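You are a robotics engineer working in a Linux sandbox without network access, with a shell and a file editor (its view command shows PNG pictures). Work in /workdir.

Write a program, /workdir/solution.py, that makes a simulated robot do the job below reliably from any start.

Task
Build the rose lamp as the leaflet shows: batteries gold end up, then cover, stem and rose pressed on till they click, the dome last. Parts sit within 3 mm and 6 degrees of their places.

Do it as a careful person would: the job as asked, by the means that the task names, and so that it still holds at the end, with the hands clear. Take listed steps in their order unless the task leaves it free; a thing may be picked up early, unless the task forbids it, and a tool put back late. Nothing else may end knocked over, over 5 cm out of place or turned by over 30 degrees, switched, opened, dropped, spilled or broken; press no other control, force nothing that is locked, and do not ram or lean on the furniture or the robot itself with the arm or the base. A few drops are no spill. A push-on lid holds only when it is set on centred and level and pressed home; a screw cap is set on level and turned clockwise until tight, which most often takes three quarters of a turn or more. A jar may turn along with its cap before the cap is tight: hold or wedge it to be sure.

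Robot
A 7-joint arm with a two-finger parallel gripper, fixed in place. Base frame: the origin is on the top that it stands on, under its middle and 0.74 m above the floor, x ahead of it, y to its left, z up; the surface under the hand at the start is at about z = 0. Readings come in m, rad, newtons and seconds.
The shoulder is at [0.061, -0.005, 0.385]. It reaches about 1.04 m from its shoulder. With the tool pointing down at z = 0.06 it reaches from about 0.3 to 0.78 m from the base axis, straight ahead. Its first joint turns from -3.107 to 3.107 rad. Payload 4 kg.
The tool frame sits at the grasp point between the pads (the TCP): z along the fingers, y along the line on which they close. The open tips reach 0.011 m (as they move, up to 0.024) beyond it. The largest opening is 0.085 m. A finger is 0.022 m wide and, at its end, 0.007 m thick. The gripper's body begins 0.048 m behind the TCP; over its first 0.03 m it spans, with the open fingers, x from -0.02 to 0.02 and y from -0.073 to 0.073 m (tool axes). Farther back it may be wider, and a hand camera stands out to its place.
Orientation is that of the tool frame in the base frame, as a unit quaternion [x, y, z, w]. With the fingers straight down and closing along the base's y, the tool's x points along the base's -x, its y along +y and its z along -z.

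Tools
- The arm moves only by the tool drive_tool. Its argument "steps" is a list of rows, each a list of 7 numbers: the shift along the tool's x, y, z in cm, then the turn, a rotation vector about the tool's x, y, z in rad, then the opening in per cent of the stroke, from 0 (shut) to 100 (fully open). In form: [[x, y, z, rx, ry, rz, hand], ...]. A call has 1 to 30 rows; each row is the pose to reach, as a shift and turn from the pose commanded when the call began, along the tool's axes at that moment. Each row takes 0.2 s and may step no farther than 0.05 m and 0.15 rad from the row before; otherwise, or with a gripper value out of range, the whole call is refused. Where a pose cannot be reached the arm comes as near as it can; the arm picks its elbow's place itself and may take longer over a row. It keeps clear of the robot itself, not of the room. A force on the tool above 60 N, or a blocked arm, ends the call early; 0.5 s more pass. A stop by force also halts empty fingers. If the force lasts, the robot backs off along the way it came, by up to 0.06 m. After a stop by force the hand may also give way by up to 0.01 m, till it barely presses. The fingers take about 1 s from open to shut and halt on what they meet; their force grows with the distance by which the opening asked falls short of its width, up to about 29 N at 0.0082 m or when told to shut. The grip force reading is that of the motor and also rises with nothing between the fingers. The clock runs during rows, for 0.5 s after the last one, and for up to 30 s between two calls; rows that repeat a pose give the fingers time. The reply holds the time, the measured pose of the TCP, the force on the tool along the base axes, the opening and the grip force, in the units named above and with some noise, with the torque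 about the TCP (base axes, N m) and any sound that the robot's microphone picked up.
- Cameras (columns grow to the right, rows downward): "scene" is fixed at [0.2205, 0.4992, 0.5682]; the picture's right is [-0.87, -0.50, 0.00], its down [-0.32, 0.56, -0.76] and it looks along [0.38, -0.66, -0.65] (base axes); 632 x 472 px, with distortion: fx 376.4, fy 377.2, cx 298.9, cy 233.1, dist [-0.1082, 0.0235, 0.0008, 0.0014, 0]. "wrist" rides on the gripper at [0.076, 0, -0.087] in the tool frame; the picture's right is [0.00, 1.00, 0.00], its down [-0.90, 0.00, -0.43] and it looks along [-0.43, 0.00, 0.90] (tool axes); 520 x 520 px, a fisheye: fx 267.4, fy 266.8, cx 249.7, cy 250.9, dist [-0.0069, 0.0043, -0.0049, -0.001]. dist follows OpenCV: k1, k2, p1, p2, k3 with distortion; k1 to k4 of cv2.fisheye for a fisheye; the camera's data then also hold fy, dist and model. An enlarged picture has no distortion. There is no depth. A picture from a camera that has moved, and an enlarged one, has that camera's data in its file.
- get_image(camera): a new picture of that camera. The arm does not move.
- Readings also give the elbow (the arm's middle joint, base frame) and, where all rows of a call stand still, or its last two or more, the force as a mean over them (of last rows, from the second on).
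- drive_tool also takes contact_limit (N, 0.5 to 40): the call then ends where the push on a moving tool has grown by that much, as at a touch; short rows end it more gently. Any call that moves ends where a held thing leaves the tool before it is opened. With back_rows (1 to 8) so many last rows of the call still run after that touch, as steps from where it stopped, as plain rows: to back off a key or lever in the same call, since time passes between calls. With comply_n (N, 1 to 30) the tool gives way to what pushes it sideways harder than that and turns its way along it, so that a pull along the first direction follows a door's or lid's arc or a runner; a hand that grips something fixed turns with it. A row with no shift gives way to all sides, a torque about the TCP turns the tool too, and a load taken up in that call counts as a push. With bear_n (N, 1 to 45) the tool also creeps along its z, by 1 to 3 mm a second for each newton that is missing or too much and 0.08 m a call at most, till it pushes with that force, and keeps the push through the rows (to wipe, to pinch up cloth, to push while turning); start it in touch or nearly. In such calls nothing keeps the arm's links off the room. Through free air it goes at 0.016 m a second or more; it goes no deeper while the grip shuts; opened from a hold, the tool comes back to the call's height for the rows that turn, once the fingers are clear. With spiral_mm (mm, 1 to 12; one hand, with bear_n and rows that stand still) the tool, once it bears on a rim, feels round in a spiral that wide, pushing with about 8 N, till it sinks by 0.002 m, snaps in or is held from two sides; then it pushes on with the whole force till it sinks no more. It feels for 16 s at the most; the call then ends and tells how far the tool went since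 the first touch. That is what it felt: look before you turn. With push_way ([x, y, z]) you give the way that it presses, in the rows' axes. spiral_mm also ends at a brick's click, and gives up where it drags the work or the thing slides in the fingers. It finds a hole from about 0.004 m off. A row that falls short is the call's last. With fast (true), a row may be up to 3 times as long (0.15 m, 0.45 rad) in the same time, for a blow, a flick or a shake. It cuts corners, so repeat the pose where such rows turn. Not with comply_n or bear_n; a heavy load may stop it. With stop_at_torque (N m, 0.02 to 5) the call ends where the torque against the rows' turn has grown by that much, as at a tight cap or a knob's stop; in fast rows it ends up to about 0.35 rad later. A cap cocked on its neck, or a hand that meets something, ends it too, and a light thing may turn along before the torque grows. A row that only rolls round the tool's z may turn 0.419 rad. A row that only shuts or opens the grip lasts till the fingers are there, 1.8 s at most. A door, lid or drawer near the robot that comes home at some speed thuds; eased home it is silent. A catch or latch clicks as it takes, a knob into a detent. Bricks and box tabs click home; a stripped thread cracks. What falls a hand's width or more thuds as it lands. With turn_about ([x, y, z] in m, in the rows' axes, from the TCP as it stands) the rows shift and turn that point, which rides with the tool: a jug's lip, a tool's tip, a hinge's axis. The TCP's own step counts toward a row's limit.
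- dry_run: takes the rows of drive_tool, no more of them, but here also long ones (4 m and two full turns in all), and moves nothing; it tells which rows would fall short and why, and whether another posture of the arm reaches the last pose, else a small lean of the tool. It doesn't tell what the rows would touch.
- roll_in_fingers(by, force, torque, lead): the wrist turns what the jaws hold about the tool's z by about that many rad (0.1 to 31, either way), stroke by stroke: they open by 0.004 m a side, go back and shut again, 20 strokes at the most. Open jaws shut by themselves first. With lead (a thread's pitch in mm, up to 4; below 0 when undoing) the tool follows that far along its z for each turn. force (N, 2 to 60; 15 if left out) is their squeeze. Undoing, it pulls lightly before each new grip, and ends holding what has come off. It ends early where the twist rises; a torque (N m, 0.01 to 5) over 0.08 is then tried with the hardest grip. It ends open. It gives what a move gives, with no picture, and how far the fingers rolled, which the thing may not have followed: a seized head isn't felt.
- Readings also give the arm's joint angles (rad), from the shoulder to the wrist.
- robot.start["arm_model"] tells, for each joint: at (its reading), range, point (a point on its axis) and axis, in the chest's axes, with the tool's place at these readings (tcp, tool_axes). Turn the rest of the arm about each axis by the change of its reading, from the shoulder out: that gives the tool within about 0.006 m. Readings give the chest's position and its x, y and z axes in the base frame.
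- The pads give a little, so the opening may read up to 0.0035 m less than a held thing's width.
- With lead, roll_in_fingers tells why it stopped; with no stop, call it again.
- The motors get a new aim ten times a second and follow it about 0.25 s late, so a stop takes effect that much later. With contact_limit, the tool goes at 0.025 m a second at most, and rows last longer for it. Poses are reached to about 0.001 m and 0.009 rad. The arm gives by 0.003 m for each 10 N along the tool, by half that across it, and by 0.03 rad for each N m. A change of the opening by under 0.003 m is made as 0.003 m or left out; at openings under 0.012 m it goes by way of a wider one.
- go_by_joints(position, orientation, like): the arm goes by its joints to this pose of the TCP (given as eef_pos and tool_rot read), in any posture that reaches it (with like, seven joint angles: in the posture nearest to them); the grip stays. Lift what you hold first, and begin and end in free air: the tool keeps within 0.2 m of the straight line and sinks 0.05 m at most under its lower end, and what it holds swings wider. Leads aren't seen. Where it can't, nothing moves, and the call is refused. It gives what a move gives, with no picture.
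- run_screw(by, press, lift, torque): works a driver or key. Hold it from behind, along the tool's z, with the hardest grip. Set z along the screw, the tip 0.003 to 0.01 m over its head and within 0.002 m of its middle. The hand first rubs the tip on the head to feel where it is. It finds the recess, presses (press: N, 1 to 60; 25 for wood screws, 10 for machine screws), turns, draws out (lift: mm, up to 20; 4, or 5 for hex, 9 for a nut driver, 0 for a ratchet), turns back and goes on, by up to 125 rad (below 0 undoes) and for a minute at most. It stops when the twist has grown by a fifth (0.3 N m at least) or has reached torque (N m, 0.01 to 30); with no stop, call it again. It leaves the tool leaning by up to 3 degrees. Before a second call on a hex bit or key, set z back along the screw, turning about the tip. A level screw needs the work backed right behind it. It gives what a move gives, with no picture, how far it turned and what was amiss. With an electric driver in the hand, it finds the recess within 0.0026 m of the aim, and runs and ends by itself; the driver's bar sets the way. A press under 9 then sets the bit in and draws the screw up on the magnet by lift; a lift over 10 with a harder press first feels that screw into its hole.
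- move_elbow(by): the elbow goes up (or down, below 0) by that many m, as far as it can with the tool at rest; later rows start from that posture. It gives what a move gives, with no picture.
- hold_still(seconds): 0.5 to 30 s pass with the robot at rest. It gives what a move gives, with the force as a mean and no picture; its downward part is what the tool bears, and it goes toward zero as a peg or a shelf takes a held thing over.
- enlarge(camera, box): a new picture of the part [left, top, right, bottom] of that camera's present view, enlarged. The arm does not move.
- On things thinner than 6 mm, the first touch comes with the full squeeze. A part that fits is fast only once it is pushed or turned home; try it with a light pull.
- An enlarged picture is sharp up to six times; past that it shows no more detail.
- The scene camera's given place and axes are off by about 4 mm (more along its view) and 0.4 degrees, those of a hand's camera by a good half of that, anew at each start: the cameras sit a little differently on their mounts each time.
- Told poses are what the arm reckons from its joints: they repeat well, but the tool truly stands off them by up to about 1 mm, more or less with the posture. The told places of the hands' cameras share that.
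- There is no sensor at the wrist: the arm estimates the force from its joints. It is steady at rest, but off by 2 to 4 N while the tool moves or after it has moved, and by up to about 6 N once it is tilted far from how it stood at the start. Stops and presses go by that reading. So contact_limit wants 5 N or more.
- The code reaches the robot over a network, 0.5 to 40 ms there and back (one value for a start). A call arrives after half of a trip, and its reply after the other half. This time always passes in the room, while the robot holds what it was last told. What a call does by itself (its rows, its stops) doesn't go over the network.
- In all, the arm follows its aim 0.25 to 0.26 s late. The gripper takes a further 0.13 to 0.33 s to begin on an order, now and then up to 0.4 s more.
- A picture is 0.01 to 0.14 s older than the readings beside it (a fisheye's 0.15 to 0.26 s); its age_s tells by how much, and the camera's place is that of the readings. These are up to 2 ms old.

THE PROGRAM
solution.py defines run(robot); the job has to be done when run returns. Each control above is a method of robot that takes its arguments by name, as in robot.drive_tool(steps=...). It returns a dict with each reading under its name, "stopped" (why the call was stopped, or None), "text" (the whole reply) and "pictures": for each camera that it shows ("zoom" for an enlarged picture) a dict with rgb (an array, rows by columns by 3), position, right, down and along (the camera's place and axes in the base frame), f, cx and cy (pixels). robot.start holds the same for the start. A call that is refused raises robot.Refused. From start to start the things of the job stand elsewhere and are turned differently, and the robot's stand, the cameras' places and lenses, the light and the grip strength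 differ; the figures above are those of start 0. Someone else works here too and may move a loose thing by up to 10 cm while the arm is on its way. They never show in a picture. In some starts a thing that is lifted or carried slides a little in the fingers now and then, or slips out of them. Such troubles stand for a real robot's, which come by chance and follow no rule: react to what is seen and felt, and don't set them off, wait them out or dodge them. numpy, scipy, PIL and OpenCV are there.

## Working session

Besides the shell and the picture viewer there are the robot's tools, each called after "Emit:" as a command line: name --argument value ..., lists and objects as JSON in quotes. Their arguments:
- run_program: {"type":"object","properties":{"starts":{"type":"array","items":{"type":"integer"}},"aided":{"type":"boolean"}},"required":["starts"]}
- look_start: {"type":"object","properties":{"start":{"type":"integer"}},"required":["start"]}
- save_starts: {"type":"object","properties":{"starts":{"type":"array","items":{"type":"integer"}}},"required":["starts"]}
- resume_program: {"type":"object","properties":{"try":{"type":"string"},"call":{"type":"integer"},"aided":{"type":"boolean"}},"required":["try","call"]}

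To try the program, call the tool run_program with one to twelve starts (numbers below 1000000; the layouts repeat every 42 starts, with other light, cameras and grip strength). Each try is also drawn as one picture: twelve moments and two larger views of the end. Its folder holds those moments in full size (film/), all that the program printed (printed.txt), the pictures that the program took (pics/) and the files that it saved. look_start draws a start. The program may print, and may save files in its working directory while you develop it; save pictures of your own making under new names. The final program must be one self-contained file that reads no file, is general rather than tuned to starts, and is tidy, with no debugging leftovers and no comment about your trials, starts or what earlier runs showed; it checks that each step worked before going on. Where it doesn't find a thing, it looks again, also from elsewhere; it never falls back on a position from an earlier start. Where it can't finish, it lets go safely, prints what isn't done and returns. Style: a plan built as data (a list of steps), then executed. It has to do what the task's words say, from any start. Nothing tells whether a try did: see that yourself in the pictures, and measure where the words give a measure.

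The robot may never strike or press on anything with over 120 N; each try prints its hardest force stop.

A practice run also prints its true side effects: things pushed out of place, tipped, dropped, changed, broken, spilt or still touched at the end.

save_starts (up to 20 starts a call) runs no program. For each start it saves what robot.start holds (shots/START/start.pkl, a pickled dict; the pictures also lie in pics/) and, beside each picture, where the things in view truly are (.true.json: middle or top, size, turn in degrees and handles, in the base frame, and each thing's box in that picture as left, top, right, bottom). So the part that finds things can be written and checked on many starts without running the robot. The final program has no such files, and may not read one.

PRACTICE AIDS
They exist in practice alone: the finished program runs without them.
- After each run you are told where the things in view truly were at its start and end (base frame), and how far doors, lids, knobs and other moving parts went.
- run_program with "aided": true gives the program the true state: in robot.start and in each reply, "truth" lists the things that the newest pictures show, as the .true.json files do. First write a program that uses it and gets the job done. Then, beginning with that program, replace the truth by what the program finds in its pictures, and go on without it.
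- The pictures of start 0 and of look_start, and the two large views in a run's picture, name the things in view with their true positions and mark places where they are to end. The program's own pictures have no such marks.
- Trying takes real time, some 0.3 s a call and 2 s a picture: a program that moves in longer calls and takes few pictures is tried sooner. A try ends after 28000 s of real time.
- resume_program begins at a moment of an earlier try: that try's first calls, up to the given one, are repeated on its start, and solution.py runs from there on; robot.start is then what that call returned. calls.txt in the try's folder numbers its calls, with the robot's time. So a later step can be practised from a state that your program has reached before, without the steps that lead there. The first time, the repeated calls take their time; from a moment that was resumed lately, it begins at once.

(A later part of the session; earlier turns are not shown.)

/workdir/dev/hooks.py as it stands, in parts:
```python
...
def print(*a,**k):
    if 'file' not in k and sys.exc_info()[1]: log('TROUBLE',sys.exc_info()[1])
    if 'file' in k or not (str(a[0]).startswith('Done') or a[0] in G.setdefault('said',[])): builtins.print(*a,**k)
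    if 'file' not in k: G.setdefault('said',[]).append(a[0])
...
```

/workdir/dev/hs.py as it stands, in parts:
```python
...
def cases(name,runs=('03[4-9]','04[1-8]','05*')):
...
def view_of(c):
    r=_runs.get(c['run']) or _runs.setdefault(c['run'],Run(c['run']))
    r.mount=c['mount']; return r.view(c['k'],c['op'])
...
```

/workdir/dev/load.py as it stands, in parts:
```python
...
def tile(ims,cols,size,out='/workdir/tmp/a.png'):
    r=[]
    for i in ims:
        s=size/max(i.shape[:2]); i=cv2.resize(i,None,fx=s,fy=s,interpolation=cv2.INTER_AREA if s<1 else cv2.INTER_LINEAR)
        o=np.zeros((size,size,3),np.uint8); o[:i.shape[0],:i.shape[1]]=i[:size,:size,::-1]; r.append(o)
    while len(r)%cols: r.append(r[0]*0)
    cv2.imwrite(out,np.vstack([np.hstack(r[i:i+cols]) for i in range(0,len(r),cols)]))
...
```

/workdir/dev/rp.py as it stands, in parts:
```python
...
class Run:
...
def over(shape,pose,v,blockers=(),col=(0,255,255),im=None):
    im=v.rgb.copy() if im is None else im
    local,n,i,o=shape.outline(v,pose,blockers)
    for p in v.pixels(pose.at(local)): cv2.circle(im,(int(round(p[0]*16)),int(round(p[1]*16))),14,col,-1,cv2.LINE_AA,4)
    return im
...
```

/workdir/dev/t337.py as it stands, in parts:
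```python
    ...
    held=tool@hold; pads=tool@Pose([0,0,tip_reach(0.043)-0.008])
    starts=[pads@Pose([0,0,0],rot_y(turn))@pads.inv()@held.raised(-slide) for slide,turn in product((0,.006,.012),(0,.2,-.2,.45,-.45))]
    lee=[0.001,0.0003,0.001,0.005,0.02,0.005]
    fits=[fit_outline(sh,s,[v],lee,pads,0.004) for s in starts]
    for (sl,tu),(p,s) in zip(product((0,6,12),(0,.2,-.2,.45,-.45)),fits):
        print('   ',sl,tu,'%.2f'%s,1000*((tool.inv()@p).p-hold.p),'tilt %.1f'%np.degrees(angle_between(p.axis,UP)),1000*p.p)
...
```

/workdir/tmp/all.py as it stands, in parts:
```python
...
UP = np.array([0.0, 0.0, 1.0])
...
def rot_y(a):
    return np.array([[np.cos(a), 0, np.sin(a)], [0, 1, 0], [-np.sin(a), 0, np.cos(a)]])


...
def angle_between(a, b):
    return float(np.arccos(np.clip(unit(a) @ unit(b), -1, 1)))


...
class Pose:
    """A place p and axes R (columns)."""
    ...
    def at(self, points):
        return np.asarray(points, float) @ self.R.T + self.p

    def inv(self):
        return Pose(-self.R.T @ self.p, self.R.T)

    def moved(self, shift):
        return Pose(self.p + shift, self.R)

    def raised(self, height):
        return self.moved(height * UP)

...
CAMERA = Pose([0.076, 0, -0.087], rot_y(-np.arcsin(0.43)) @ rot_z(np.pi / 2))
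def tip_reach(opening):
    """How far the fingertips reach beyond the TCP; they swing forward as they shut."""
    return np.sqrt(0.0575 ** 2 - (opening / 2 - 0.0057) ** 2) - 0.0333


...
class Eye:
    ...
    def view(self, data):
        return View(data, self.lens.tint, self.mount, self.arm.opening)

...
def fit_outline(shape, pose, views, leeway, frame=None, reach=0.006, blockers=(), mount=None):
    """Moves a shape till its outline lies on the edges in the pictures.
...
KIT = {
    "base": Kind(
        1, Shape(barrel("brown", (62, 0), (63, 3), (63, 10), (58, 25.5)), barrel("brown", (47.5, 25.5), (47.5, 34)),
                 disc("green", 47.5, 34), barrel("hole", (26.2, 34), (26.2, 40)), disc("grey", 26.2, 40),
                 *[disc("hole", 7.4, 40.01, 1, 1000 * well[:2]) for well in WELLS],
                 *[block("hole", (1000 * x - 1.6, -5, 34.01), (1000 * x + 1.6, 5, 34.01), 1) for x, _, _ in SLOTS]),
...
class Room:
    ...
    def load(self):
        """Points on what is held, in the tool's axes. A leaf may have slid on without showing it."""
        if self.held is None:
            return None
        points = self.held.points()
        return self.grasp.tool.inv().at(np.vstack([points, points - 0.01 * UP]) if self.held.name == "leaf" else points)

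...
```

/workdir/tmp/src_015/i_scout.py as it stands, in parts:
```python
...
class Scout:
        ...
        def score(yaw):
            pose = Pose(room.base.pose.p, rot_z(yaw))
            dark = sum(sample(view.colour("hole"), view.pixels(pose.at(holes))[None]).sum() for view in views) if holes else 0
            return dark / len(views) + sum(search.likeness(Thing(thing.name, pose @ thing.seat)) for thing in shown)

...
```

```bash
cd /workdir/dev && nproc && cat > hs2.py <<'E'
from hs import *
from multiprocessing import Pool
cv2.setNumThreads(1)
name=sys.argv[1]
SL=(0.0,-0.004,0.006,0.012); TU=(0.0,0.2,-0.2,0.45,-0.45)
def work(c):
    v=view_of(c); tool=v.told@CAMERA.inv(); pads=tool@Pose([0,0,tip_reach(c['w'])-0.008])
    lee=[0.001,0.0003,0.001,0.005,0.02,0.005]; sh=KIT[name].shape
    out={}
    for key,s in [('first',c['start'])]+[((sl,tu),pads@Pose([0,0,0],rot_y(tu))@pads.inv()@c['held'].raised(-sl)) for sl,tu in product(SL,TU)]:
        p,share=fit_outline(sh,s,[v],lee,pads,0.004)
        out[key]=(share,1000*(p.at([0,0,c['L']/2])-c['true']),np.degrees(angle_between(p.axis,UP)))
    return c['run'],c['k'],c['tilt'],out
cs=[c for c in cases(name) if c['tilt']<30]
with Pool(os.cpu_count()) as P: R=P.map(work,cs,4)
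pickle.dump(R,open(f'/workdir/tmp/hs_{name}.pkl','wb'))
E
time python3 hs2.py rose; time python3 hs2.py stem
```

```text
2Traceback (most recent call last):
  File "/workdir/dev/hs2.py", line 15, in <module>
    with Pool(os.cpu_count()) as P: R=P.map(work,cs,4)
                                      ~~~~~^^^^^^^^^^^
    return self._map_async(func, iterable, mapstar, chunksize).get()
           ~~~~~~~~~~~~~~~~~~~~~~~~~~~~~~~~~~~~~~~~~~~~~~~~~~~~~~~^^
    raise self._value
    put(task)
    ~~~^^^^^^
    self._send_bytes(_ForkingPickler.dumps(obj))
                     ~~~~~~~~~~~~~~~~~~~~~^^^^^
    cls(buf, protocol).dump(obj)
    ~~~~~~~~~~~~~~~~~~~~~~~^^^^^
_pickle.PicklingError: Can't pickle <class 'Pose'>: attribute lookup Pose on builtins failed

real	0m2.108s
user	0m2.139s
sys	0m0.125s
Traceback (most recent call last):
  File "/workdir/dev/hs2.py", line 15, in <module>
    with Pool(os.cpu_count()) as P: R=P.map(work,cs,4)
                                      ~~~~~^^^^^^^^^^^
_pickle.PicklingError: Can't pickle <class 'Pose'>: attribute lookup Pose on builtins failed

real	0m2.148s
user	0m2.132s
sys	0m0.146s
```

```bash
cd /workdir/dev && sed -i 's/^def work(c):/def work(i):\n    c=cs[i]/; s/P.map(work,cs,4)/P.map(work,range(len(cs)),4)/; s/Pool(os.cpu_count())/Pool(2)/' hs2.py && export OMP_NUM_THREADS=1 OPENBLAS_NUM_THREADS=1 && time python3 hs2.py rose && time python3 hs2.py stem
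```

```text
real	2m9.526s
user	3m58.623s
sys	0m2.945s

real	2m1.961s
user	3m46.444s
sys	0m2.696s
```

```bash
cd /workdir/dev && cat > hs3.py <<'E'
import pickle,numpy as np,sys
np.set_printoptions(precision=1,suppress=True,linewidth=170)
for name in sys.argv[1:]:
    R=pickle.load(open(f'/workdir/tmp/hs_{name}.pkl','rb'))
    def ev(label,score):
        e=[];bad=[]
        for run,k,tilt,o in R:
            key=max(o,key=lambda key:score(key,o[key][0],o['first'][0])); s,err,t=o[key]
            e.append((np.hypot(*err[:2]),abs(err[2]),abs(t-tilt)))
            if e[-1][0]>2.6 or e[-1][1]>3.2 or e[-1][2]>6: bad.append((run[:3]+run[9:],k,key,np.array(e[-1])))
        e=np.array(e); print(name,label,'h',np.percentile(e[:,0],[50,90,100]),'z',np.percentile(e[:,1],[50,90,100]),'bad',len(bad))
        return bad
    up=lambda key:key!='first' and key[0]<0
    b=ev('now',lambda key,s,f:s+0.25*(key=='first')-9*up(key))
    for x in b:
        o=[r for r in R if r[0][:3]+r[0][9:]==x[0] and r[1]==x[1]][0][3]
        print('   ',x,'first %.2f'%o['first'][0],[(k,'%.2f'%o[k][0],o[k][1]) for k in sorted(o,key=lambda k:-o[k][0])[:3]])
    for rel in (0.3,0.45,0.6):
      for ab in (0,0.05):
        ev(f'rel {rel}+{ab}',lambda key,s,f:s+(rel*f+ab)*(key=='first'))
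    for a,b_ in ((0.05,0.1),(0.05,0.2),(0.1,0.1),(0.1,0.15),(0.15,0.1)):
        ev(f'slide {a} turn {b_}',lambda key,s,f:s-(0 if key=='first' else a+b_*(key[1]!=0)))
E
python3 hs3.py rose stem
```

```text
rose now h [0.7 1.5 2.3] z [0.7 2.  4.5] bad 6
    ('03699', 140, 'first', array([2.1, 4.3, 0.7])) first 0.18 [((0.006, 0.2), '0.29', array([0.9, 0.9, 3.1])), ((0.006, 0.0), '0.28', array([-0.3,  0.1,  0.4])), ((0.012, -0.2), '0.26', array([-4.3, -2.1, -3.7]))]
    ('03699', 142, 'first', array([2.3, 3.9, 0.7])) first 0.24 [((0.006, -0.2), '0.27', array([-2.1, -0.6, -1.4])), ((0.0, 0.2), '0.26', array([2.9, 2.7, 5.1])), ((0.006, 0.0), '0.25', array([0. , 0.7, 0.4]))]
    ('038188', 134, 'first', array([1.2, 3.4, 3.5])) first 0.10 [((-0.004, -0.2), '0.31', array([-1.3, -0.7, -0.4])), ((0.0, -0.2), '0.25', array([-2.6, -1.2, -1.7])), ((0.0, -0.45), '0.23', array([-4.3, -2. , -3.3]))]
    ('038188', 136, 'first', array([1.6, 4.5, 2.4])) first 0.15 [((-0.004, -0.2), '0.27', array([-1.2, -0.8, -0.8])), ((0.0, -0.2), '0.26', array([-2.8, -1.7, -2.4])), ((0.0, -0.45), '0.25', array([-4.6, -2.5, -4. ]))]
    ('04540', 142, 'first', array([1.7, 2.7, 9.5])) first 0.27 [((-0.004, 0.2), '0.45', array([-0. , -0.1,  1.9])), ('first', '0.27', array([ 1.4, -0.9, -2.7])), ((0.0, 0.0), '0.27', array([ 1.4, -0.9, -2.7]))]
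    ('04540', 144, 'first', array([1.8, 1.9, 9.7])) first 0.28 [((-0.004, 0.2), '0.41', array([-0.4, -0.6,  2.8])), ((0.006, -0.2), '0.30', array([ 4.2, -3.3, -7.5])), ((0.012, -0.45), '0.29', array([  7.6,  -4.8, -11.3]))]
rose rel 0.3+0 h [0.8 1.6 5. ] z [0.8 2.4 4.2] bad 17
rose rel 0.3+0.05 h [0.7 1.5 5. ] z [0.8 2.  4.2] bad 11
rose rel 0.45+0 h [0.7 1.5 5. ] z [0.8 2.1 4.2] bad 11
rose rel 0.45+0.05 h [0.7 1.5 5. ] z [0.7 2.  4.5] bad 7
rose rel 0.6+0 h [0.7 1.5 5. ] z [0.7 1.9 3.9] bad 7
rose rel 0.6+0.05 h [0.7 1.5 5. ] z [0.7 2.  4.5] bad 8
rose slide 0.05 turn 0.1 h [0.8 2.1 5. ] z [0.9 3.  4.3] bad 18
rose slide 0.05 turn 0.2 h [0.8 2.  3. ] z [0.9 2.8 4.3] bad 18
rose slide 0.1 turn 0.1 h [0.7 1.6 2.8] z [0.8 2.1 4.5] bad 10
rose slide 0.1 turn 0.15 h [0.7 1.6 2.8] z [0.8 2.1 4.5] bad 10
rose slide 0.15 turn 0.1 h [0.7 1.5 2.3] z [0.7 2.  4.5] bad 7
stem now h [1.1 2.  3.8] z [0.4 1.1 5.5] bad 7
    ('036148', 97, 'first', array([3.4, 1.8, 0.9])) first 0.27 [((0.006, -0.2), '0.39', array([ 0.7, -0.4,  0.3])), ((0.0, 0.2), '0.31', array([0.8, 4.1, 1.6])), ('first', '0.27', array([0.8, 3.3, 1.8]))]
    ('045301', 179, 'first', array([1.1, 5.5, 1.8])) first 0.29 [((0.012, 0.2), '0.48', array([-0.7,  2.2, -4.5])), ((0.006, 0.0), '0.44', array([0.4, 0.3, 0.2])), ((0.006, -0.2), '0.40', array([ 2.1, -2.8, -1.1]))]
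    ('045301', 185, (0.012, 0.2), array([0.9, 3.9, 8.2])) first 0.16 [((0.012, 0.2), '0.47', array([-0.4,  0.8, -3.9])), ((0.006, -0.2), '0.44', array([ 1.2, -4.3, -0.4])), ((0.006, 0.0), '0.44', array([ 0.4, -1.6,  0.7]))]
    ('045301', 206, 'first', array([2.8, 0.3, 1.3])) first 0.75 [((0.0, 0.0), '0.82', array([-3.1, -0.2, -0.4])), ('first', '0.75', array([-2.8, -0.2, -0.3])), ((-0.004, 0.2), '0.56', array([-1.7, -0.4, -0.9]))]
    ('048178', 74, 'first', array([3.8, 0.9, 7.8])) first 0.49 [('first', '0.49', array([2.5, 2.8, 0.9])), ((0.0, 0.0), '0.49', array([2.5, 2.8, 0.9])), ((0.0, 0.2), '0.39', array([2.7, 3. , 0.3]))]
    ('048178', 76, 'first', array([3.7, 1.4, 5.8])) first 0.39 [((0.0, 0.0), '0.41', array([2.3, 3.5, 1.4])), ('first', '0.39', array([2. , 3.1, 1.4])), ((0.0, 0.2), '0.33', array([ 3.1,  4.4, -0.4]))]
    ('048304', 76, 'first', array([2.7, 0.6, 0.7])) first 0.96 [('first', '0.96', array([-0.2, -2.7,  0.6])), ((-0.004, 0.0), '0.93', array([-0.2, -2.9,  0.6])), ((0.0, 0.0), '0.92', array([-0.2, -2.9,  0.6]))]
stem rel 0.3+0 h [1.1 2.  3.8] z [0.4 1.1 4.5] bad 10
stem rel 0.3+0.05 h [1.1 2.  3.8] z [0.4 1.1 4.5] bad 10
stem rel 0.45+0 h [1.1 2.  3.8] z [0.4 1.1 4.5] bad 10
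stem rel 0.45+0.05 h [1.1 2.  3.8] z [0.4 1.1 4.5] bad 8
stem rel 0.6+0 h [1.1 2.  3.8] z [0.4 1.1 4.5] bad 8
stem rel 0.6+0.05 h [1.1 2.  3.8] z [0.4 1.1 5.5] bad 7
stem slide 0.05 turn 0.1 h [1.1 2.  3.8] z [0.4 1.1 4.1] bad 11
stem slide 0.05 turn 0.2 h [1.1 2.  3.8] z [0.4 1.1 3.9] bad 9
stem slide 0.1 turn 0.1 h [1.1 2.  3.8] z [0.4 1.1 3.8] bad 7
stem slide 0.1 turn 0.15 h [1.1 2.  3.8] z [0.4 1.  1.8] bad 6
stem slide 0.15 turn 0.1 h [1.1 2.  3.8] z [0.4 1.  1.8] bad 5
```

```bash
cd /workdir/dev && sed -i 's/product((0,.006,.012),(0,.2,-.2,.45,-.45))/product((-.004,),(0,.2,-.2,.45,-.45))/; s/product((0,6,12),/product((-4,),/' t337.py && python3 t337.py | sed -n 5,20p; cat > t178.py <<'E'
from hs import *
ims=[]
for c in cases('stem',('048',)):
    if c['run'].endswith('178') and c['k']<80:
        v=view_of(c); ims+=[v.rgb,over(KIT['stem'].shape,c['est'],v)]
        tool=v.told@CAMERA.inv(); print(c['k'],1000*(tool.inv()@c['est']).p,(tool.inv()@c['est']).axis,'true centre in tool',1000*tool.inv().at(c['true']),'est',1000*tool.inv().at(c['est'].at([0,0,.022])),tip_reach(0.012))
r=Run('048_start178'); ims+=[r.view(k).rgb for k in (71,72,73,77)]
tile(ims,4,400)
E
python3 t178.py
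```

```text
124 tool [345.1 184.9 165. ] [-0.1 -0.1 -1. ]
    -4 0 0.31 [ 0.9 -0.2 -3.1] tilt 0.2 [345.3 185.1 127.7]
    -4 0.2 0.33 [ 3.  -0.  -4.6] tilt 11.3 [347.3 186.4 128.9]
    -4 -0.2 0.20 [-4.4 -0.  -1.2] tilt 10.7 [341.  181.6 126.8]
    -4 0.45 0.16 [ 8.4  0.1 -8.1] tilt 25.5 [352.1 189.9 131.4]
    -4 -0.45 0.15 [-11.7   0.1  -4. ] tilt 25.5 [335.8 177.4 130.8]
126 tool [343.7 185.5 149.4] [-0.1 -0.1 -1. ]
    -4 0 0.30 [-2.  -0.4 -5.5] tilt 1.3 [341.8 183.9 115. ]
    -4 0.2 0.15 [ 3.5  0.  -5.5] tilt 11.1 [346.3 186.8 114. ]
    -4 -0.2 0.30 [-6.3  0.2 -4.6] tilt 11.5 [338.7 180.8 115. ]
    -4 0.45 0.10 [ 9.4  0.1 -7.7] tilt 25.3 [351.3 190.6 115.1]
    -4 -0.45 0.16 [-11.6   0.1  -3.7] tilt 25.6 [334.3 177.5 115. ]
125 [345.2 184.9 165. ]
127 [343.7 185.5 149.4]
74 [16.4686 -0.0811 39.8946] [-0.7747 -0.0031 -0.6323] true centre in tool [-2.295  -0.6832 29.3968] est [-0.5743 -0.1496 25.983 ] 0.02419921738597839
76 [16.0737 -0.0531 40.1033] [-0.7655 -0.0025 -0.6434] true centre in tool [-1.9887 -0.0613 29.6995] est [-0.7671 -0.1077 25.9477] 0.02419921738597839
```

View /workdir/tmp/a.png

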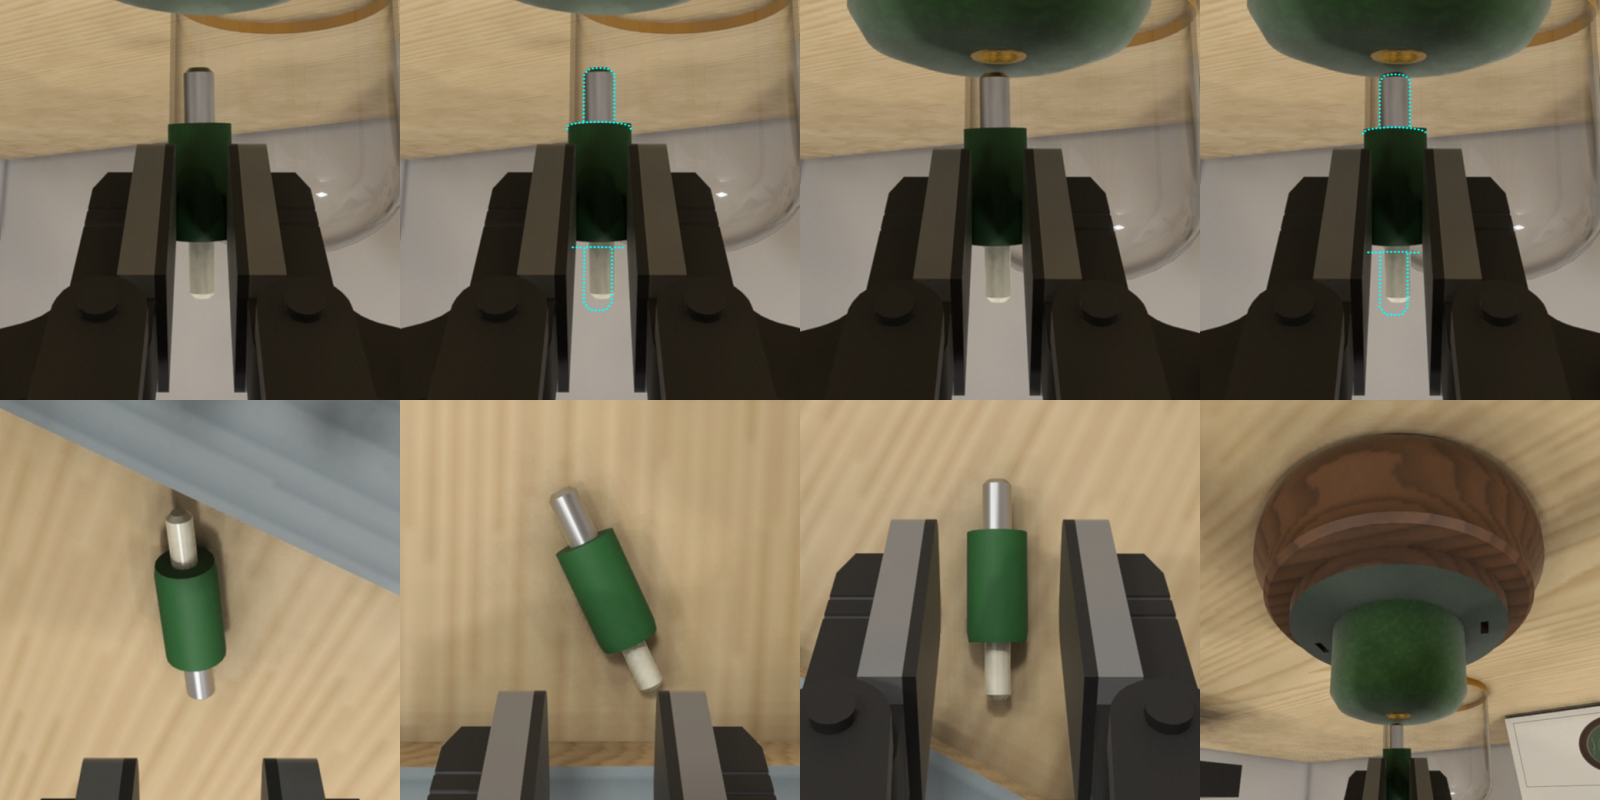

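```bash
cd /workdir/dev && cat > hs4.py <<'E'
from hs import *
from multiprocessing import Pool
cv2.setNumThreads(1)
name=sys.argv[1]
old={(r[0],r[1]):r[3] for r in pickle.load(open(f'/workdir/tmp/hs_{name}.pkl','rb'))} if os.path.exists(f'/workdir/tmp/hs_{name}.pkl') else {}
SL=(0.0,-0.004,0.006,0.012,1.004); TU=(0.0,0.2,-0.2,0.45,-0.45) if name in('rose','stem') else (0.0,0.2,-0.2)
def work(i):
    c=cs[i]
    v=view_of(c); tool=v.told@CAMERA.inv(); pads=tool@Pose([0,0,tip_reach(c['w'])-0.008])
    lee=[0.001,0.0003,0.001,0.005,0.02,0.005]; sh=KIT[name].shape
    out=dict(old.get((c['run'],c['k']),{}))
    for key,s in [('first',c['start'])]+[((sl,tu),pads@Pose([0,0,0],rot_y(tu))@pads.inv()@(c['held'].raised(-sl) if sl<1 else c['held'].moved((sl-1)*tool.axis))) for sl,tu in product(SL,TU)]:
        if key in out: continue
        p,share=fit_outline(sh,s,[v],lee,pads,0.004)
        out[key]=(share,1000*(p.at([0,0,c['L']/2])-c['true']),np.degrees(angle_between(p.axis,UP)))
    return c['run'],c['k'],c['tilt'],out
cs=[c for c in cases(name) if c['tilt']<30]
if name not in('rose','stem'): cs=[c for i,c in enumerate(cs) if i%4==0 or np.linalg.norm(c['err'])>0.0022]
with Pool(2) as P: R=P.map(work,range(len(cs)),4)
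pickle.dump(R,open(f'/workdir/tmp/hs_{name}.pkl','wb'))
E
cat > hs5.py <<'E'
import pickle,numpy as np,sys
np.set_printoptions(precision=1,suppress=True,linewidth=170)
for name in sys.argv[1:]:
    R=pickle.load(open(f'/workdir/tmp/hs_{name}.pkl','rb'))
    def ev(label,score):
        e=[];bad=[]
        for run,k,tilt,o in R:
            key=max(o,key=lambda key:score(key,o[key][0])); s,err,t=o[key]
            e.append((np.hypot(*err[:2]),abs(err[2]),abs(t-tilt)))
            if e[-1][0]>2.6 or e[-1][1]>3.2 or e[-1][2]>6: bad.append((run[:3]+'_'+run[9:],k,key,np.array(e[-1]),'%.2f %.2f'%(o['first'][0],s)))
        e=np.array(e); print(name,len(e),label,'h',np.percentile(e[:,0],[50,90,100]),'z',np.percentile(e[:,1],[50,90,100]),'bad',len(bad))
        return bad
    new=lambda key:key!='first' and (key[0]<0 or key[0]>1)
    ev('now',lambda key,s:s+0.25*(key=='first')-9*new(key))
    for a in (0.25,0.2,0.15,0.12):
        b=ev(f'slide {a}',lambda key,s:s-(0 if key=='first' else a if key[1]==0 else 0.25+9*new(key)))
        if a==0.15: [print('     ',x) for x in b]
    if name=='stem':
        for r in R:
            if r[0]=='048_start178' and r[1]<80: print({k:('%.2f'%v[0],v[1],round(v[2])) for k,v in r[3].items() if k=='first' or k[0]>1})
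E
export OMP_NUM_THREADS=1 OPENBLAS_NUM_THREADS=1; for n in rose stem battery cover; do python3 hs4.py $n; done; python3 hs5.py rose stem battery cover
```

```text
rose 205 now h [0.7 1.5 2.3] z [0.7 2.  4.5] bad 6
rose 205 slide 0.25 h [0.7 1.5 2.3] z [0.7 2.  4.5] bad 7
rose 205 slide 0.2 h [0.7 1.5 2.3] z [0.7 2.  4.5] bad 7
rose 205 slide 0.15 h [0.7 1.5 2.3] z [0.7 2.  4.5] bad 7
      ('036_173', 182, (-0.004, 0.0), array([2.1, 3.6, 0.7]), '0.10 0.49')
      ('036_99', 140, 'first', array([2.1, 4.3, 0.7]), '0.18 0.18')
      ('036_99', 142, 'first', array([2.3, 3.9, 0.7]), '0.24 0.24')
      ('038_188', 134, 'first', array([1.2, 3.4, 3.5]), '0.10 0.10')
      ('038_188', 136, 'first', array([1.6, 4.5, 2.4]), '0.15 0.15')
      ('045_40', 142, 'first', array([1.7, 2.7, 9.5]), '0.27 0.27')
      ('045_40', 144, 'first', array([1.8, 1.9, 9.7]), '0.28 0.28')
rose 205 slide 0.12 h [0.7 1.6 2.4] z [0.7 2.  4.5] bad 9
stem 223 now h [1.1 2.  3.8] z [0.4 1.1 5.5] bad 7
stem 223 slide 0.25 h [1.1 2.  3.8] z [0.4 1.1 5.5] bad 6
stem 223 slide 0.2 h [1.1 2.  3.8] z [0.4 1.1 5.5] bad 5
stem 223 slide 0.15 h [1.1 2.  3.8] z [0.4 1.1 2.3] bad 4
      ('045_301', 206, 'first', array([2.8, 0.3, 1.3]), '0.75 0.75')
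      ('048_178', 74, 'first', array([3.8, 0.9, 7.8]), '0.49 0.49')
      ('048_178', 76, 'first', array([3.7, 1.4, 5.8]), '0.39 0.39')
      ('048_304', 76, 'first', array([2.7, 0.6, 0.7]), '0.96 0.96')
stem 223 slide 0.12 h [1.1 2.  3.8] z [0.4 1.1 2.3] bad 6
{'first': ('0.49', array([2.5, 2.8, 0.9]), 1), (1.004, 0.0): ('0.47', array([ 0.6,  0.1, -0.1]), 1), (1.004, 0.2): ('0.52', array([ 0.3, -0.5, -0.7]), 10), (1.004, -0.2): ('0.26', array([-0.3, -1.1,  0.6]), 11), (1.004, 0.45): ('0.08', array([ 2.8,  3.6, -4.9]), 26), (1.004, -0.45): ('0.05', array([-1. , -1.8,  4.9]), 26)}
{'first': ('0.39', array([2. , 3.1, 1.4]), 1), (1.004, 0.0): ('0.46', array([0.2, 0.3, 0.3]), 0), (1.004, 0.2): ('0.47', array([ 1.7,  2.5, -0.5]), 11), (1.004, -0.2): ('0.32', array([-0.1, -0.4,  1. ]), 12), (1.004, 0.45): ('0.12', array([ 3.5,  4.6, -5.4]), 26), (1.004, -0.45): ('0.20', array([-0.5, -1.5,  2.5]), 26)}
battery 186 now h [0.8 2.  4.3] z [0.6 2.4 8.5] bad 13
battery 186 slide 0.25 h [0.8 2.2 4.3] z [0.6 2.5 8.5] bad 18
battery 186 slide 0.2 h [0.8 2.2 4.5] z [0.6 2.5 6.1] bad 19
battery 186 slide 0.15 h [0.9 2.4 4.5] z [0.7 2.7 6.1] bad 23
      ('034_135', 46, (1.004, 0.0), array([3.1, 2.7, 0.4]), '0.39 0.57')
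      ('034_139', 24, (1.004, 0.0), array([4.5, 2.2, 1.4]), '0.39 0.60')
      ('034_140', 19, (1.004, 0.0), array([4.4, 3. , 1.2]), '0.33 0.49')
      ('035_148', 21, (1.004, 0.0), array([2.9, 2.5, 0. ]), '0.24 0.52')
      ('036_148', 25, (0.012, 0.0), array([2.9, 2.8, 0.6]), '0.15 0.49')
      ('036_148', 27, (1.004, 0.0), array([3.8, 6.1, 0. ]), '0.13 0.44')
      ('036_148', 29, (0.0, 0.0), array([3. , 4.1, 0.6]), '0.19 0.65')
      ('036_148', 54, (1.004, 0.0), array([3.1, 4.9, 0.2]), '0.23 0.57')
      ('036_148', 58, (0.006, 0.0), array([2.8, 3.3, 0.5]), '0.39 0.56')
      ('036_168', 47, (1.004, 0.0), array([3.7, 4. , 1.5]), '0.31 0.73')
      ('036_168', 49, (1.004, 0.0), array([3.8, 4.2, 0.3]), '0.23 0.66')
      ('036_173', 21, (0.012, 0.0), array([4. , 1.9, 0.7]), '0.22 0.55')
      ('036_173', 23, (0.0, 0.0), array([4.3, 2.2, 1.4]), '0.29 0.68')
      ('036_173', 25, (0.0, 0.0), array([3.5, 2.4, 1.8]), '0.23 0.62')
      ('037_170', 17, (1.004, 0.0), array([2.3, 3.2, 0.5]), '0.54 0.77')
      ('037_180', 19, (1.004, 0.0), array([3.9, 2.6, 0.7]), '0.40 0.58')
      ('038_186', 47, 'first', array([1.7, 3.8, 1.1]), '0.42 0.42')
      ('038_186', 49, 'first', array([2.1, 3.5, 0.7]), '0.43 0.43')
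      ('045_40', 31, (1.004, 0.0), array([2.2, 3.3, 0.2]), '0.56 0.72')
      ('046_312', 40, (1.004, 0.0), array([1.9, 3.4, 0. ]), '0.42 0.62')
      ('046_317', 20, (0.012, 0.0), array([2.8, 1.1, 0.2]), '0.26 0.59')
      ('046_317', 22, (1.004, 0.0), array([3.7, 3.4, 1.2]), '0.19 0.70')
      ('046_317', 24, (1.004, 0.0), array([3.5, 2.7, 1.1]), '0.30 0.68')
battery 186 slide 0.12 h [0.9 2.8 4.5] z [0.7 2.8 6.1] bad 28
cover 81 now h [0.6 1.2 1.7] z [0.3 0.8 1.4] bad 0
cover 81 slide 0.25 h [0.6 1.2 1.7] z [0.3 0.8 1.4] bad 0
cover 81 slide 0.2 h [0.6 1.2 1.7] z [0.3 0.8 1.4] bad 0
cover 81 slide 0.15 h [0.6 1.2 1.7] z [0.3 0.8 1.4] bad 0
cover 81 slide 0.12 h [0.6 1.2 1.7] z [0.3 0.8 1.4] bad 0
```

```bash
cd /workdir/dev && sed -i "s/s-(0 if key=='first' else a if key\[1\]==0 else 0.25+9\*new(key))/s-(0 if key=='first' else 9 if key[0]>1 else a if key[1]==0 else 0.25+9*new(key))/" hs5.py && python3 hs5.py stem battery | cut -c1-150
```

```text
stem 223 now h [1.1 2.  3.8] z [0.4 1.1 5.5] bad 7
stem 223 slide 0.25 h [1.1 2.  3.8] z [0.4 1.1 5.5] bad 7
stem 223 slide 0.2 h [1.1 2.  3.8] z [0.4 1.1 5.5] bad 6
stem 223 slide 0.15 h [1.1 2.  3.8] z [0.4 1.  1.8] bad 5
      ('036_148', 97, 'first', array([3.4, 1.8, 0.9]), '0.27 0.27')
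      ('045_301', 206, 'first', array([2.8, 0.3, 1.3]), '0.75 0.75')
      ('048_178', 74, 'first', array([3.8, 0.9, 7.8]), '0.49 0.49')
      ('048_178', 76, 'first', array([3.7, 1.4, 5.8]), '0.39 0.39')
      ('048_304', 76, 'first', array([2.7, 0.6, 0.7]), '0.96 0.96')
stem 223 slide 0.12 h [1.1 2.  3.8] z [0.4 1.  1.8] bad 6
{'first': ('0.49', array([2.5, 2.8, 0.9]), 1), (1.004, 0.0): ('0.47', array([ 0.6,  0.1, -0.1]), 1), (1.004, 0.2): ('0.52', array([ 0.3, -0.5, -0.7]),
{'first': ('0.39', array([2. , 3.1, 1.4]), 1), (1.004, 0.0): ('0.46', array([0.2, 0.3, 0.3]), 0), (1.004, 0.2): ('0.47', array([ 1.7,  2.5, -0.5]), 11
battery 186 now h [0.8 2.  4.3] z [0.6 2.4 8.5] bad 13
battery 186 slide 0.25 h [0.8 2.  4.3] z [0.6 2.4 8.5] bad 14
battery 186 slide 0.2 h [0.8 2.  4.3] z [0.6 2.2 5.7] bad 12
battery 186 slide 0.15 h [0.8 2.1 4.3] z [0.6 2.1 4.1] bad 11
      ('036_148', 25, (0.012, 0.0), array([2.9, 2.8, 0.6]), '0.15 0.49')
      ('036_148', 27, (0.0, 0.0), array([2.5, 3.5, 0.4]), '0.13 0.42')
      ('036_148', 29, (0.0, 0.0), array([3. , 4.1, 0.6]), '0.19 0.65')
      ('036_148', 58, (0.006, 0.0), array([2.8, 3.3, 0.5]), '0.39 0.56')
      ('036_173', 21, (0.012, 0.0), array([4. , 1.9, 0.7]), '0.22 0.55')
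      ('036_173', 23, (0.0, 0.0), array([4.3, 2.2, 1.4]), '0.29 0.68')
      ('036_173', 25, (0.0, 0.0), array([3.5, 2.4, 1.8]), '0.23 0.62')
      ('036_185', 49, (-0.004, 0.0), array([2. , 3.6, 0.5]), '0.29 0.59')
      ('038_186', 47, 'first', array([1.7, 3.8, 1.1]), '0.42 0.42')
      ('038_186', 49, 'first', array([2.1, 3.5, 0.7]), '0.43 0.43')
      ('046_317', 20, (0.012, 0.0), array([2.8, 1.1, 0.2]), '0.26 0.59')
battery 186 slide 0.12 h [0.8 2.1 4.3] z [0.6 2.1 5. ] bad 13
```

```bash
cd /workdir && cat src/f_find.py | sed -n 60,178p; cd dev; python3 pics.py 049_start337 4 400 168-179
```

```text
    return match_plate(image / 2, fields, board.yaw + np.add.outer([0, np.pi], rad(np.arange(-18, 19, 6))).ravel())


class Search:
    """Looks for parts in some pictures, leaving out what the known things account for."""

    def __init__(self, room, views, known):
        self.room, self.views, self.known = room, views, list(known)
        self.masks = {}

    def free(self, view, colour):
        """The pixels in which a colour is not accounted for."""
        if (view, colour) not in self.masks:
            taken = np.zeros(view.rgb.shape[:2], np.uint8)
            for thing in self.known:
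                if colour in thing.kind.colours and (thing.middle - view.pose.p) @ view.pose.axis > 0.03:
                    window, labels = thing.kind.shape.stamp(view, thing.pose, thing.floor)
                    width = 1 + 2 * int(1 + 0.002 * view.f[0] / np.linalg.norm(thing.middle - view.pose.p))
                    mine = (thing.kind.shape.colours == colour)[labels].astype(np.uint8)
                    taken[window] |= cv2.dilate(mine, np.ones((width, width), np.uint8))
            self.masks[view, colour] = view.clear() & (taken == 0)
        return self.masks[view, colour]

    def agreement(self, thing, view):
        """How well the colours in a picture agree with a thing, from 0 to 1; None where it can't tell."""
        if not view.shows(view.pixels(thing.middle), 8):
            return None
        shape = thing.kind.shape
        window, labels = shape.stamp(view, thing.pose, thing.floor)
        both = either = shown = drawn = 0
        for colour in thing.kind.colours:
            mine = (shape.colours == colour)[labels]
            free = self.free(view, colour)[window] & ~shape.vague[labels]
            seen = view.colour(colour)[window] * free
            area, overlap = np.count_nonzero(mine & free), seen[mine].sum()
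            both, either = both + overlap, either + area + seen.sum() - overlap
            shown, drawn = shown + area, drawn + np.count_nonzero(mine)
        return both / either if shown > max(10, 0.4 * drawn) else None

    def likeness(self, thing):
        """The agreement over all pictures, leaving out the worst few: there it may be hidden."""
        scores = sorted(s for s in (self.agreement(thing, view) for view in self.views) if s is not None)
        scores = scores[len(scores) // 3:]
        return sum(scores) / max(len(scores), min(2, len(self.views)))

    def blobs(self, view, kind):
        """The middles of the patches in a picture that have the colour and about the size of a kind."""
        colour = kind.colours[0]
        mask = ((view.colour(colour) > 0.4) & self.free(view, colour)).astype(np.uint8)
        _, _, stats, centres = cv2.connectedComponentsWithStats(mask)
        spots = view.ground(centres[1:], kind.middle / 1000)
        size = np.sqrt(stats[1:, cv2.CC_STAT_AREA]) * np.linalg.norm(spots - view.pose.p, axis=1) / view.f[0]
        return centres[1:][(size > max(0.005, 0.6e-3 * kind.bulk[-1][0])) & (size < 0.11) & (stats[1:, -1] > 12)]

    def dome_axes(self, knob, tilts):
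        """The axes of a dome with one of these tilts (degrees), by where the pictures show its brass rim."""
        axes = np.vstack([turns_about_z(180) @ rot_y(rad(tilt)) for tilt in tilts])
        rims, gold = knob + ring(0.052, 0.002 - KIT["dome"].middle / 1000) @ axes.transpose(0, 2, 1), 0
        for view in self.views:
            pixels = view.pixels(rims)
            gold += np.sum(view.shows(pixels) * sample(view.colour("gold"), pixels), axis=1)
        return axes[np.argmax(gold)]

    def guesses(self, name, view, pixel):
        """For each way that a part may rest under a pixel: the part, turned in the ways that differ."""
        kind = KIT[name]
        for floor in (0.0, BOARD_TOP, FELT, DECK):
            sunk = [Rest(0, -kind.sockets[floor])] if floor in kind.sockets else []
            for tilt, foot, turn, _ in kind.rests + sunk:
                R = rot_y(rad(tilt)) @ rot_z(rad(turn))
                spot = view.ground(pixel, floor + (foot + kind.middle * R[2, 2]) / 1000)
                toppled = name == "dome" and tilt > 0  # its knob would pass for the end of a battery
                if not self.room.may_rest(spot, floor) or (toppled and not self.room.covered):
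                    continue
                yaws = np.arange(0, 360, 30) if tilt % 180 else np.arange(0, 180, 22.5) if name == "leaf" else [0]
                turned = [self.dome_axes(spot, [tilt])] if toppled else [rot_z(yaw) @ R for yaw in rad(yaws)]
                yield [Thing(name, Pose(spot - R[:, 2] * kind.middle / 1000, R), floor) for R in turned]

    def polish(self, thing, propped=False):
        """Shifts and turns a guess for as long as it gets more likely; one that may be propped is also tilted."""
        best = self.likeness(thing)
        turns = thing.name == "leaf" or abs(thing.pose.axis[2]) < 0.95
        moves = np.diag([0.002, 0.002, 0.002, 0.16, 0.16, 0.16])[[True, True, propped, propped, propped, turns]]
        for scale, move, sign in product((1, 1, 0.5) * (1 + propped), moves, (1, -1)):
            step = Pose(scale * sign * move[:3], spin(scale * sign * move[3:]))
            for _ in range(4):
                about = Pose(thing.middle)
                other = Thing(thing.name, about @ step @ about.inv() @ thing.pose, thing.floor)
                score = self.likeness(other)
                if score <= best:
                    break
                best, thing = score, other
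        return best, thing

    def candidates(self, name, near=None, radius=0.03):
        """The likely places of a kind, best first, each with its likeness."""
        found, tried = [], set()
        for view in self.views:
            for pixel in self.blobs(view, KIT[name]):
                for turned in self.guesses(name, view, pixel):
                    spot = turned[0].middle
                    cell = (*np.round(spot / [0.004, 0.004, 0.001]), round(turned[0].pose.axis[2], 1))
                    if cell in tried or (near is not None and np.linalg.norm((spot - near)[:2]) > radius):
                        continue
                    score, k = max((self.agreement(thing, view) or 0, k) for k, thing in enumerate(turned))
                    if score > 0.15:
                        tried.add(cell)
                        found.append((self.likeness(turned[k]), turned[k]))
        chosen = []
        for score, thing in sorted(found, key=lambda pair: -pair[0]):
            if score > 0.12 and len(chosen) < 4 + 2 * KIT[name].count and not any(
                    np.all(np.abs(thing.middle - other.middle) < [0.01, 0.01, 0.001])
                    and abs(thing.pose.axis[2] - other.pose.axis[2]) < 0.2 for other in chosen):
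                chosen.append(thing)
        return sorted(map(self.polish, chosen), key=lambda pair: -pair[0])

    def accept(self, thing):
        self.known.append(thing)
        self.masks = {key: mask for key, mask in self.masks.items() if key[1] not in thing.kind.colours}
```

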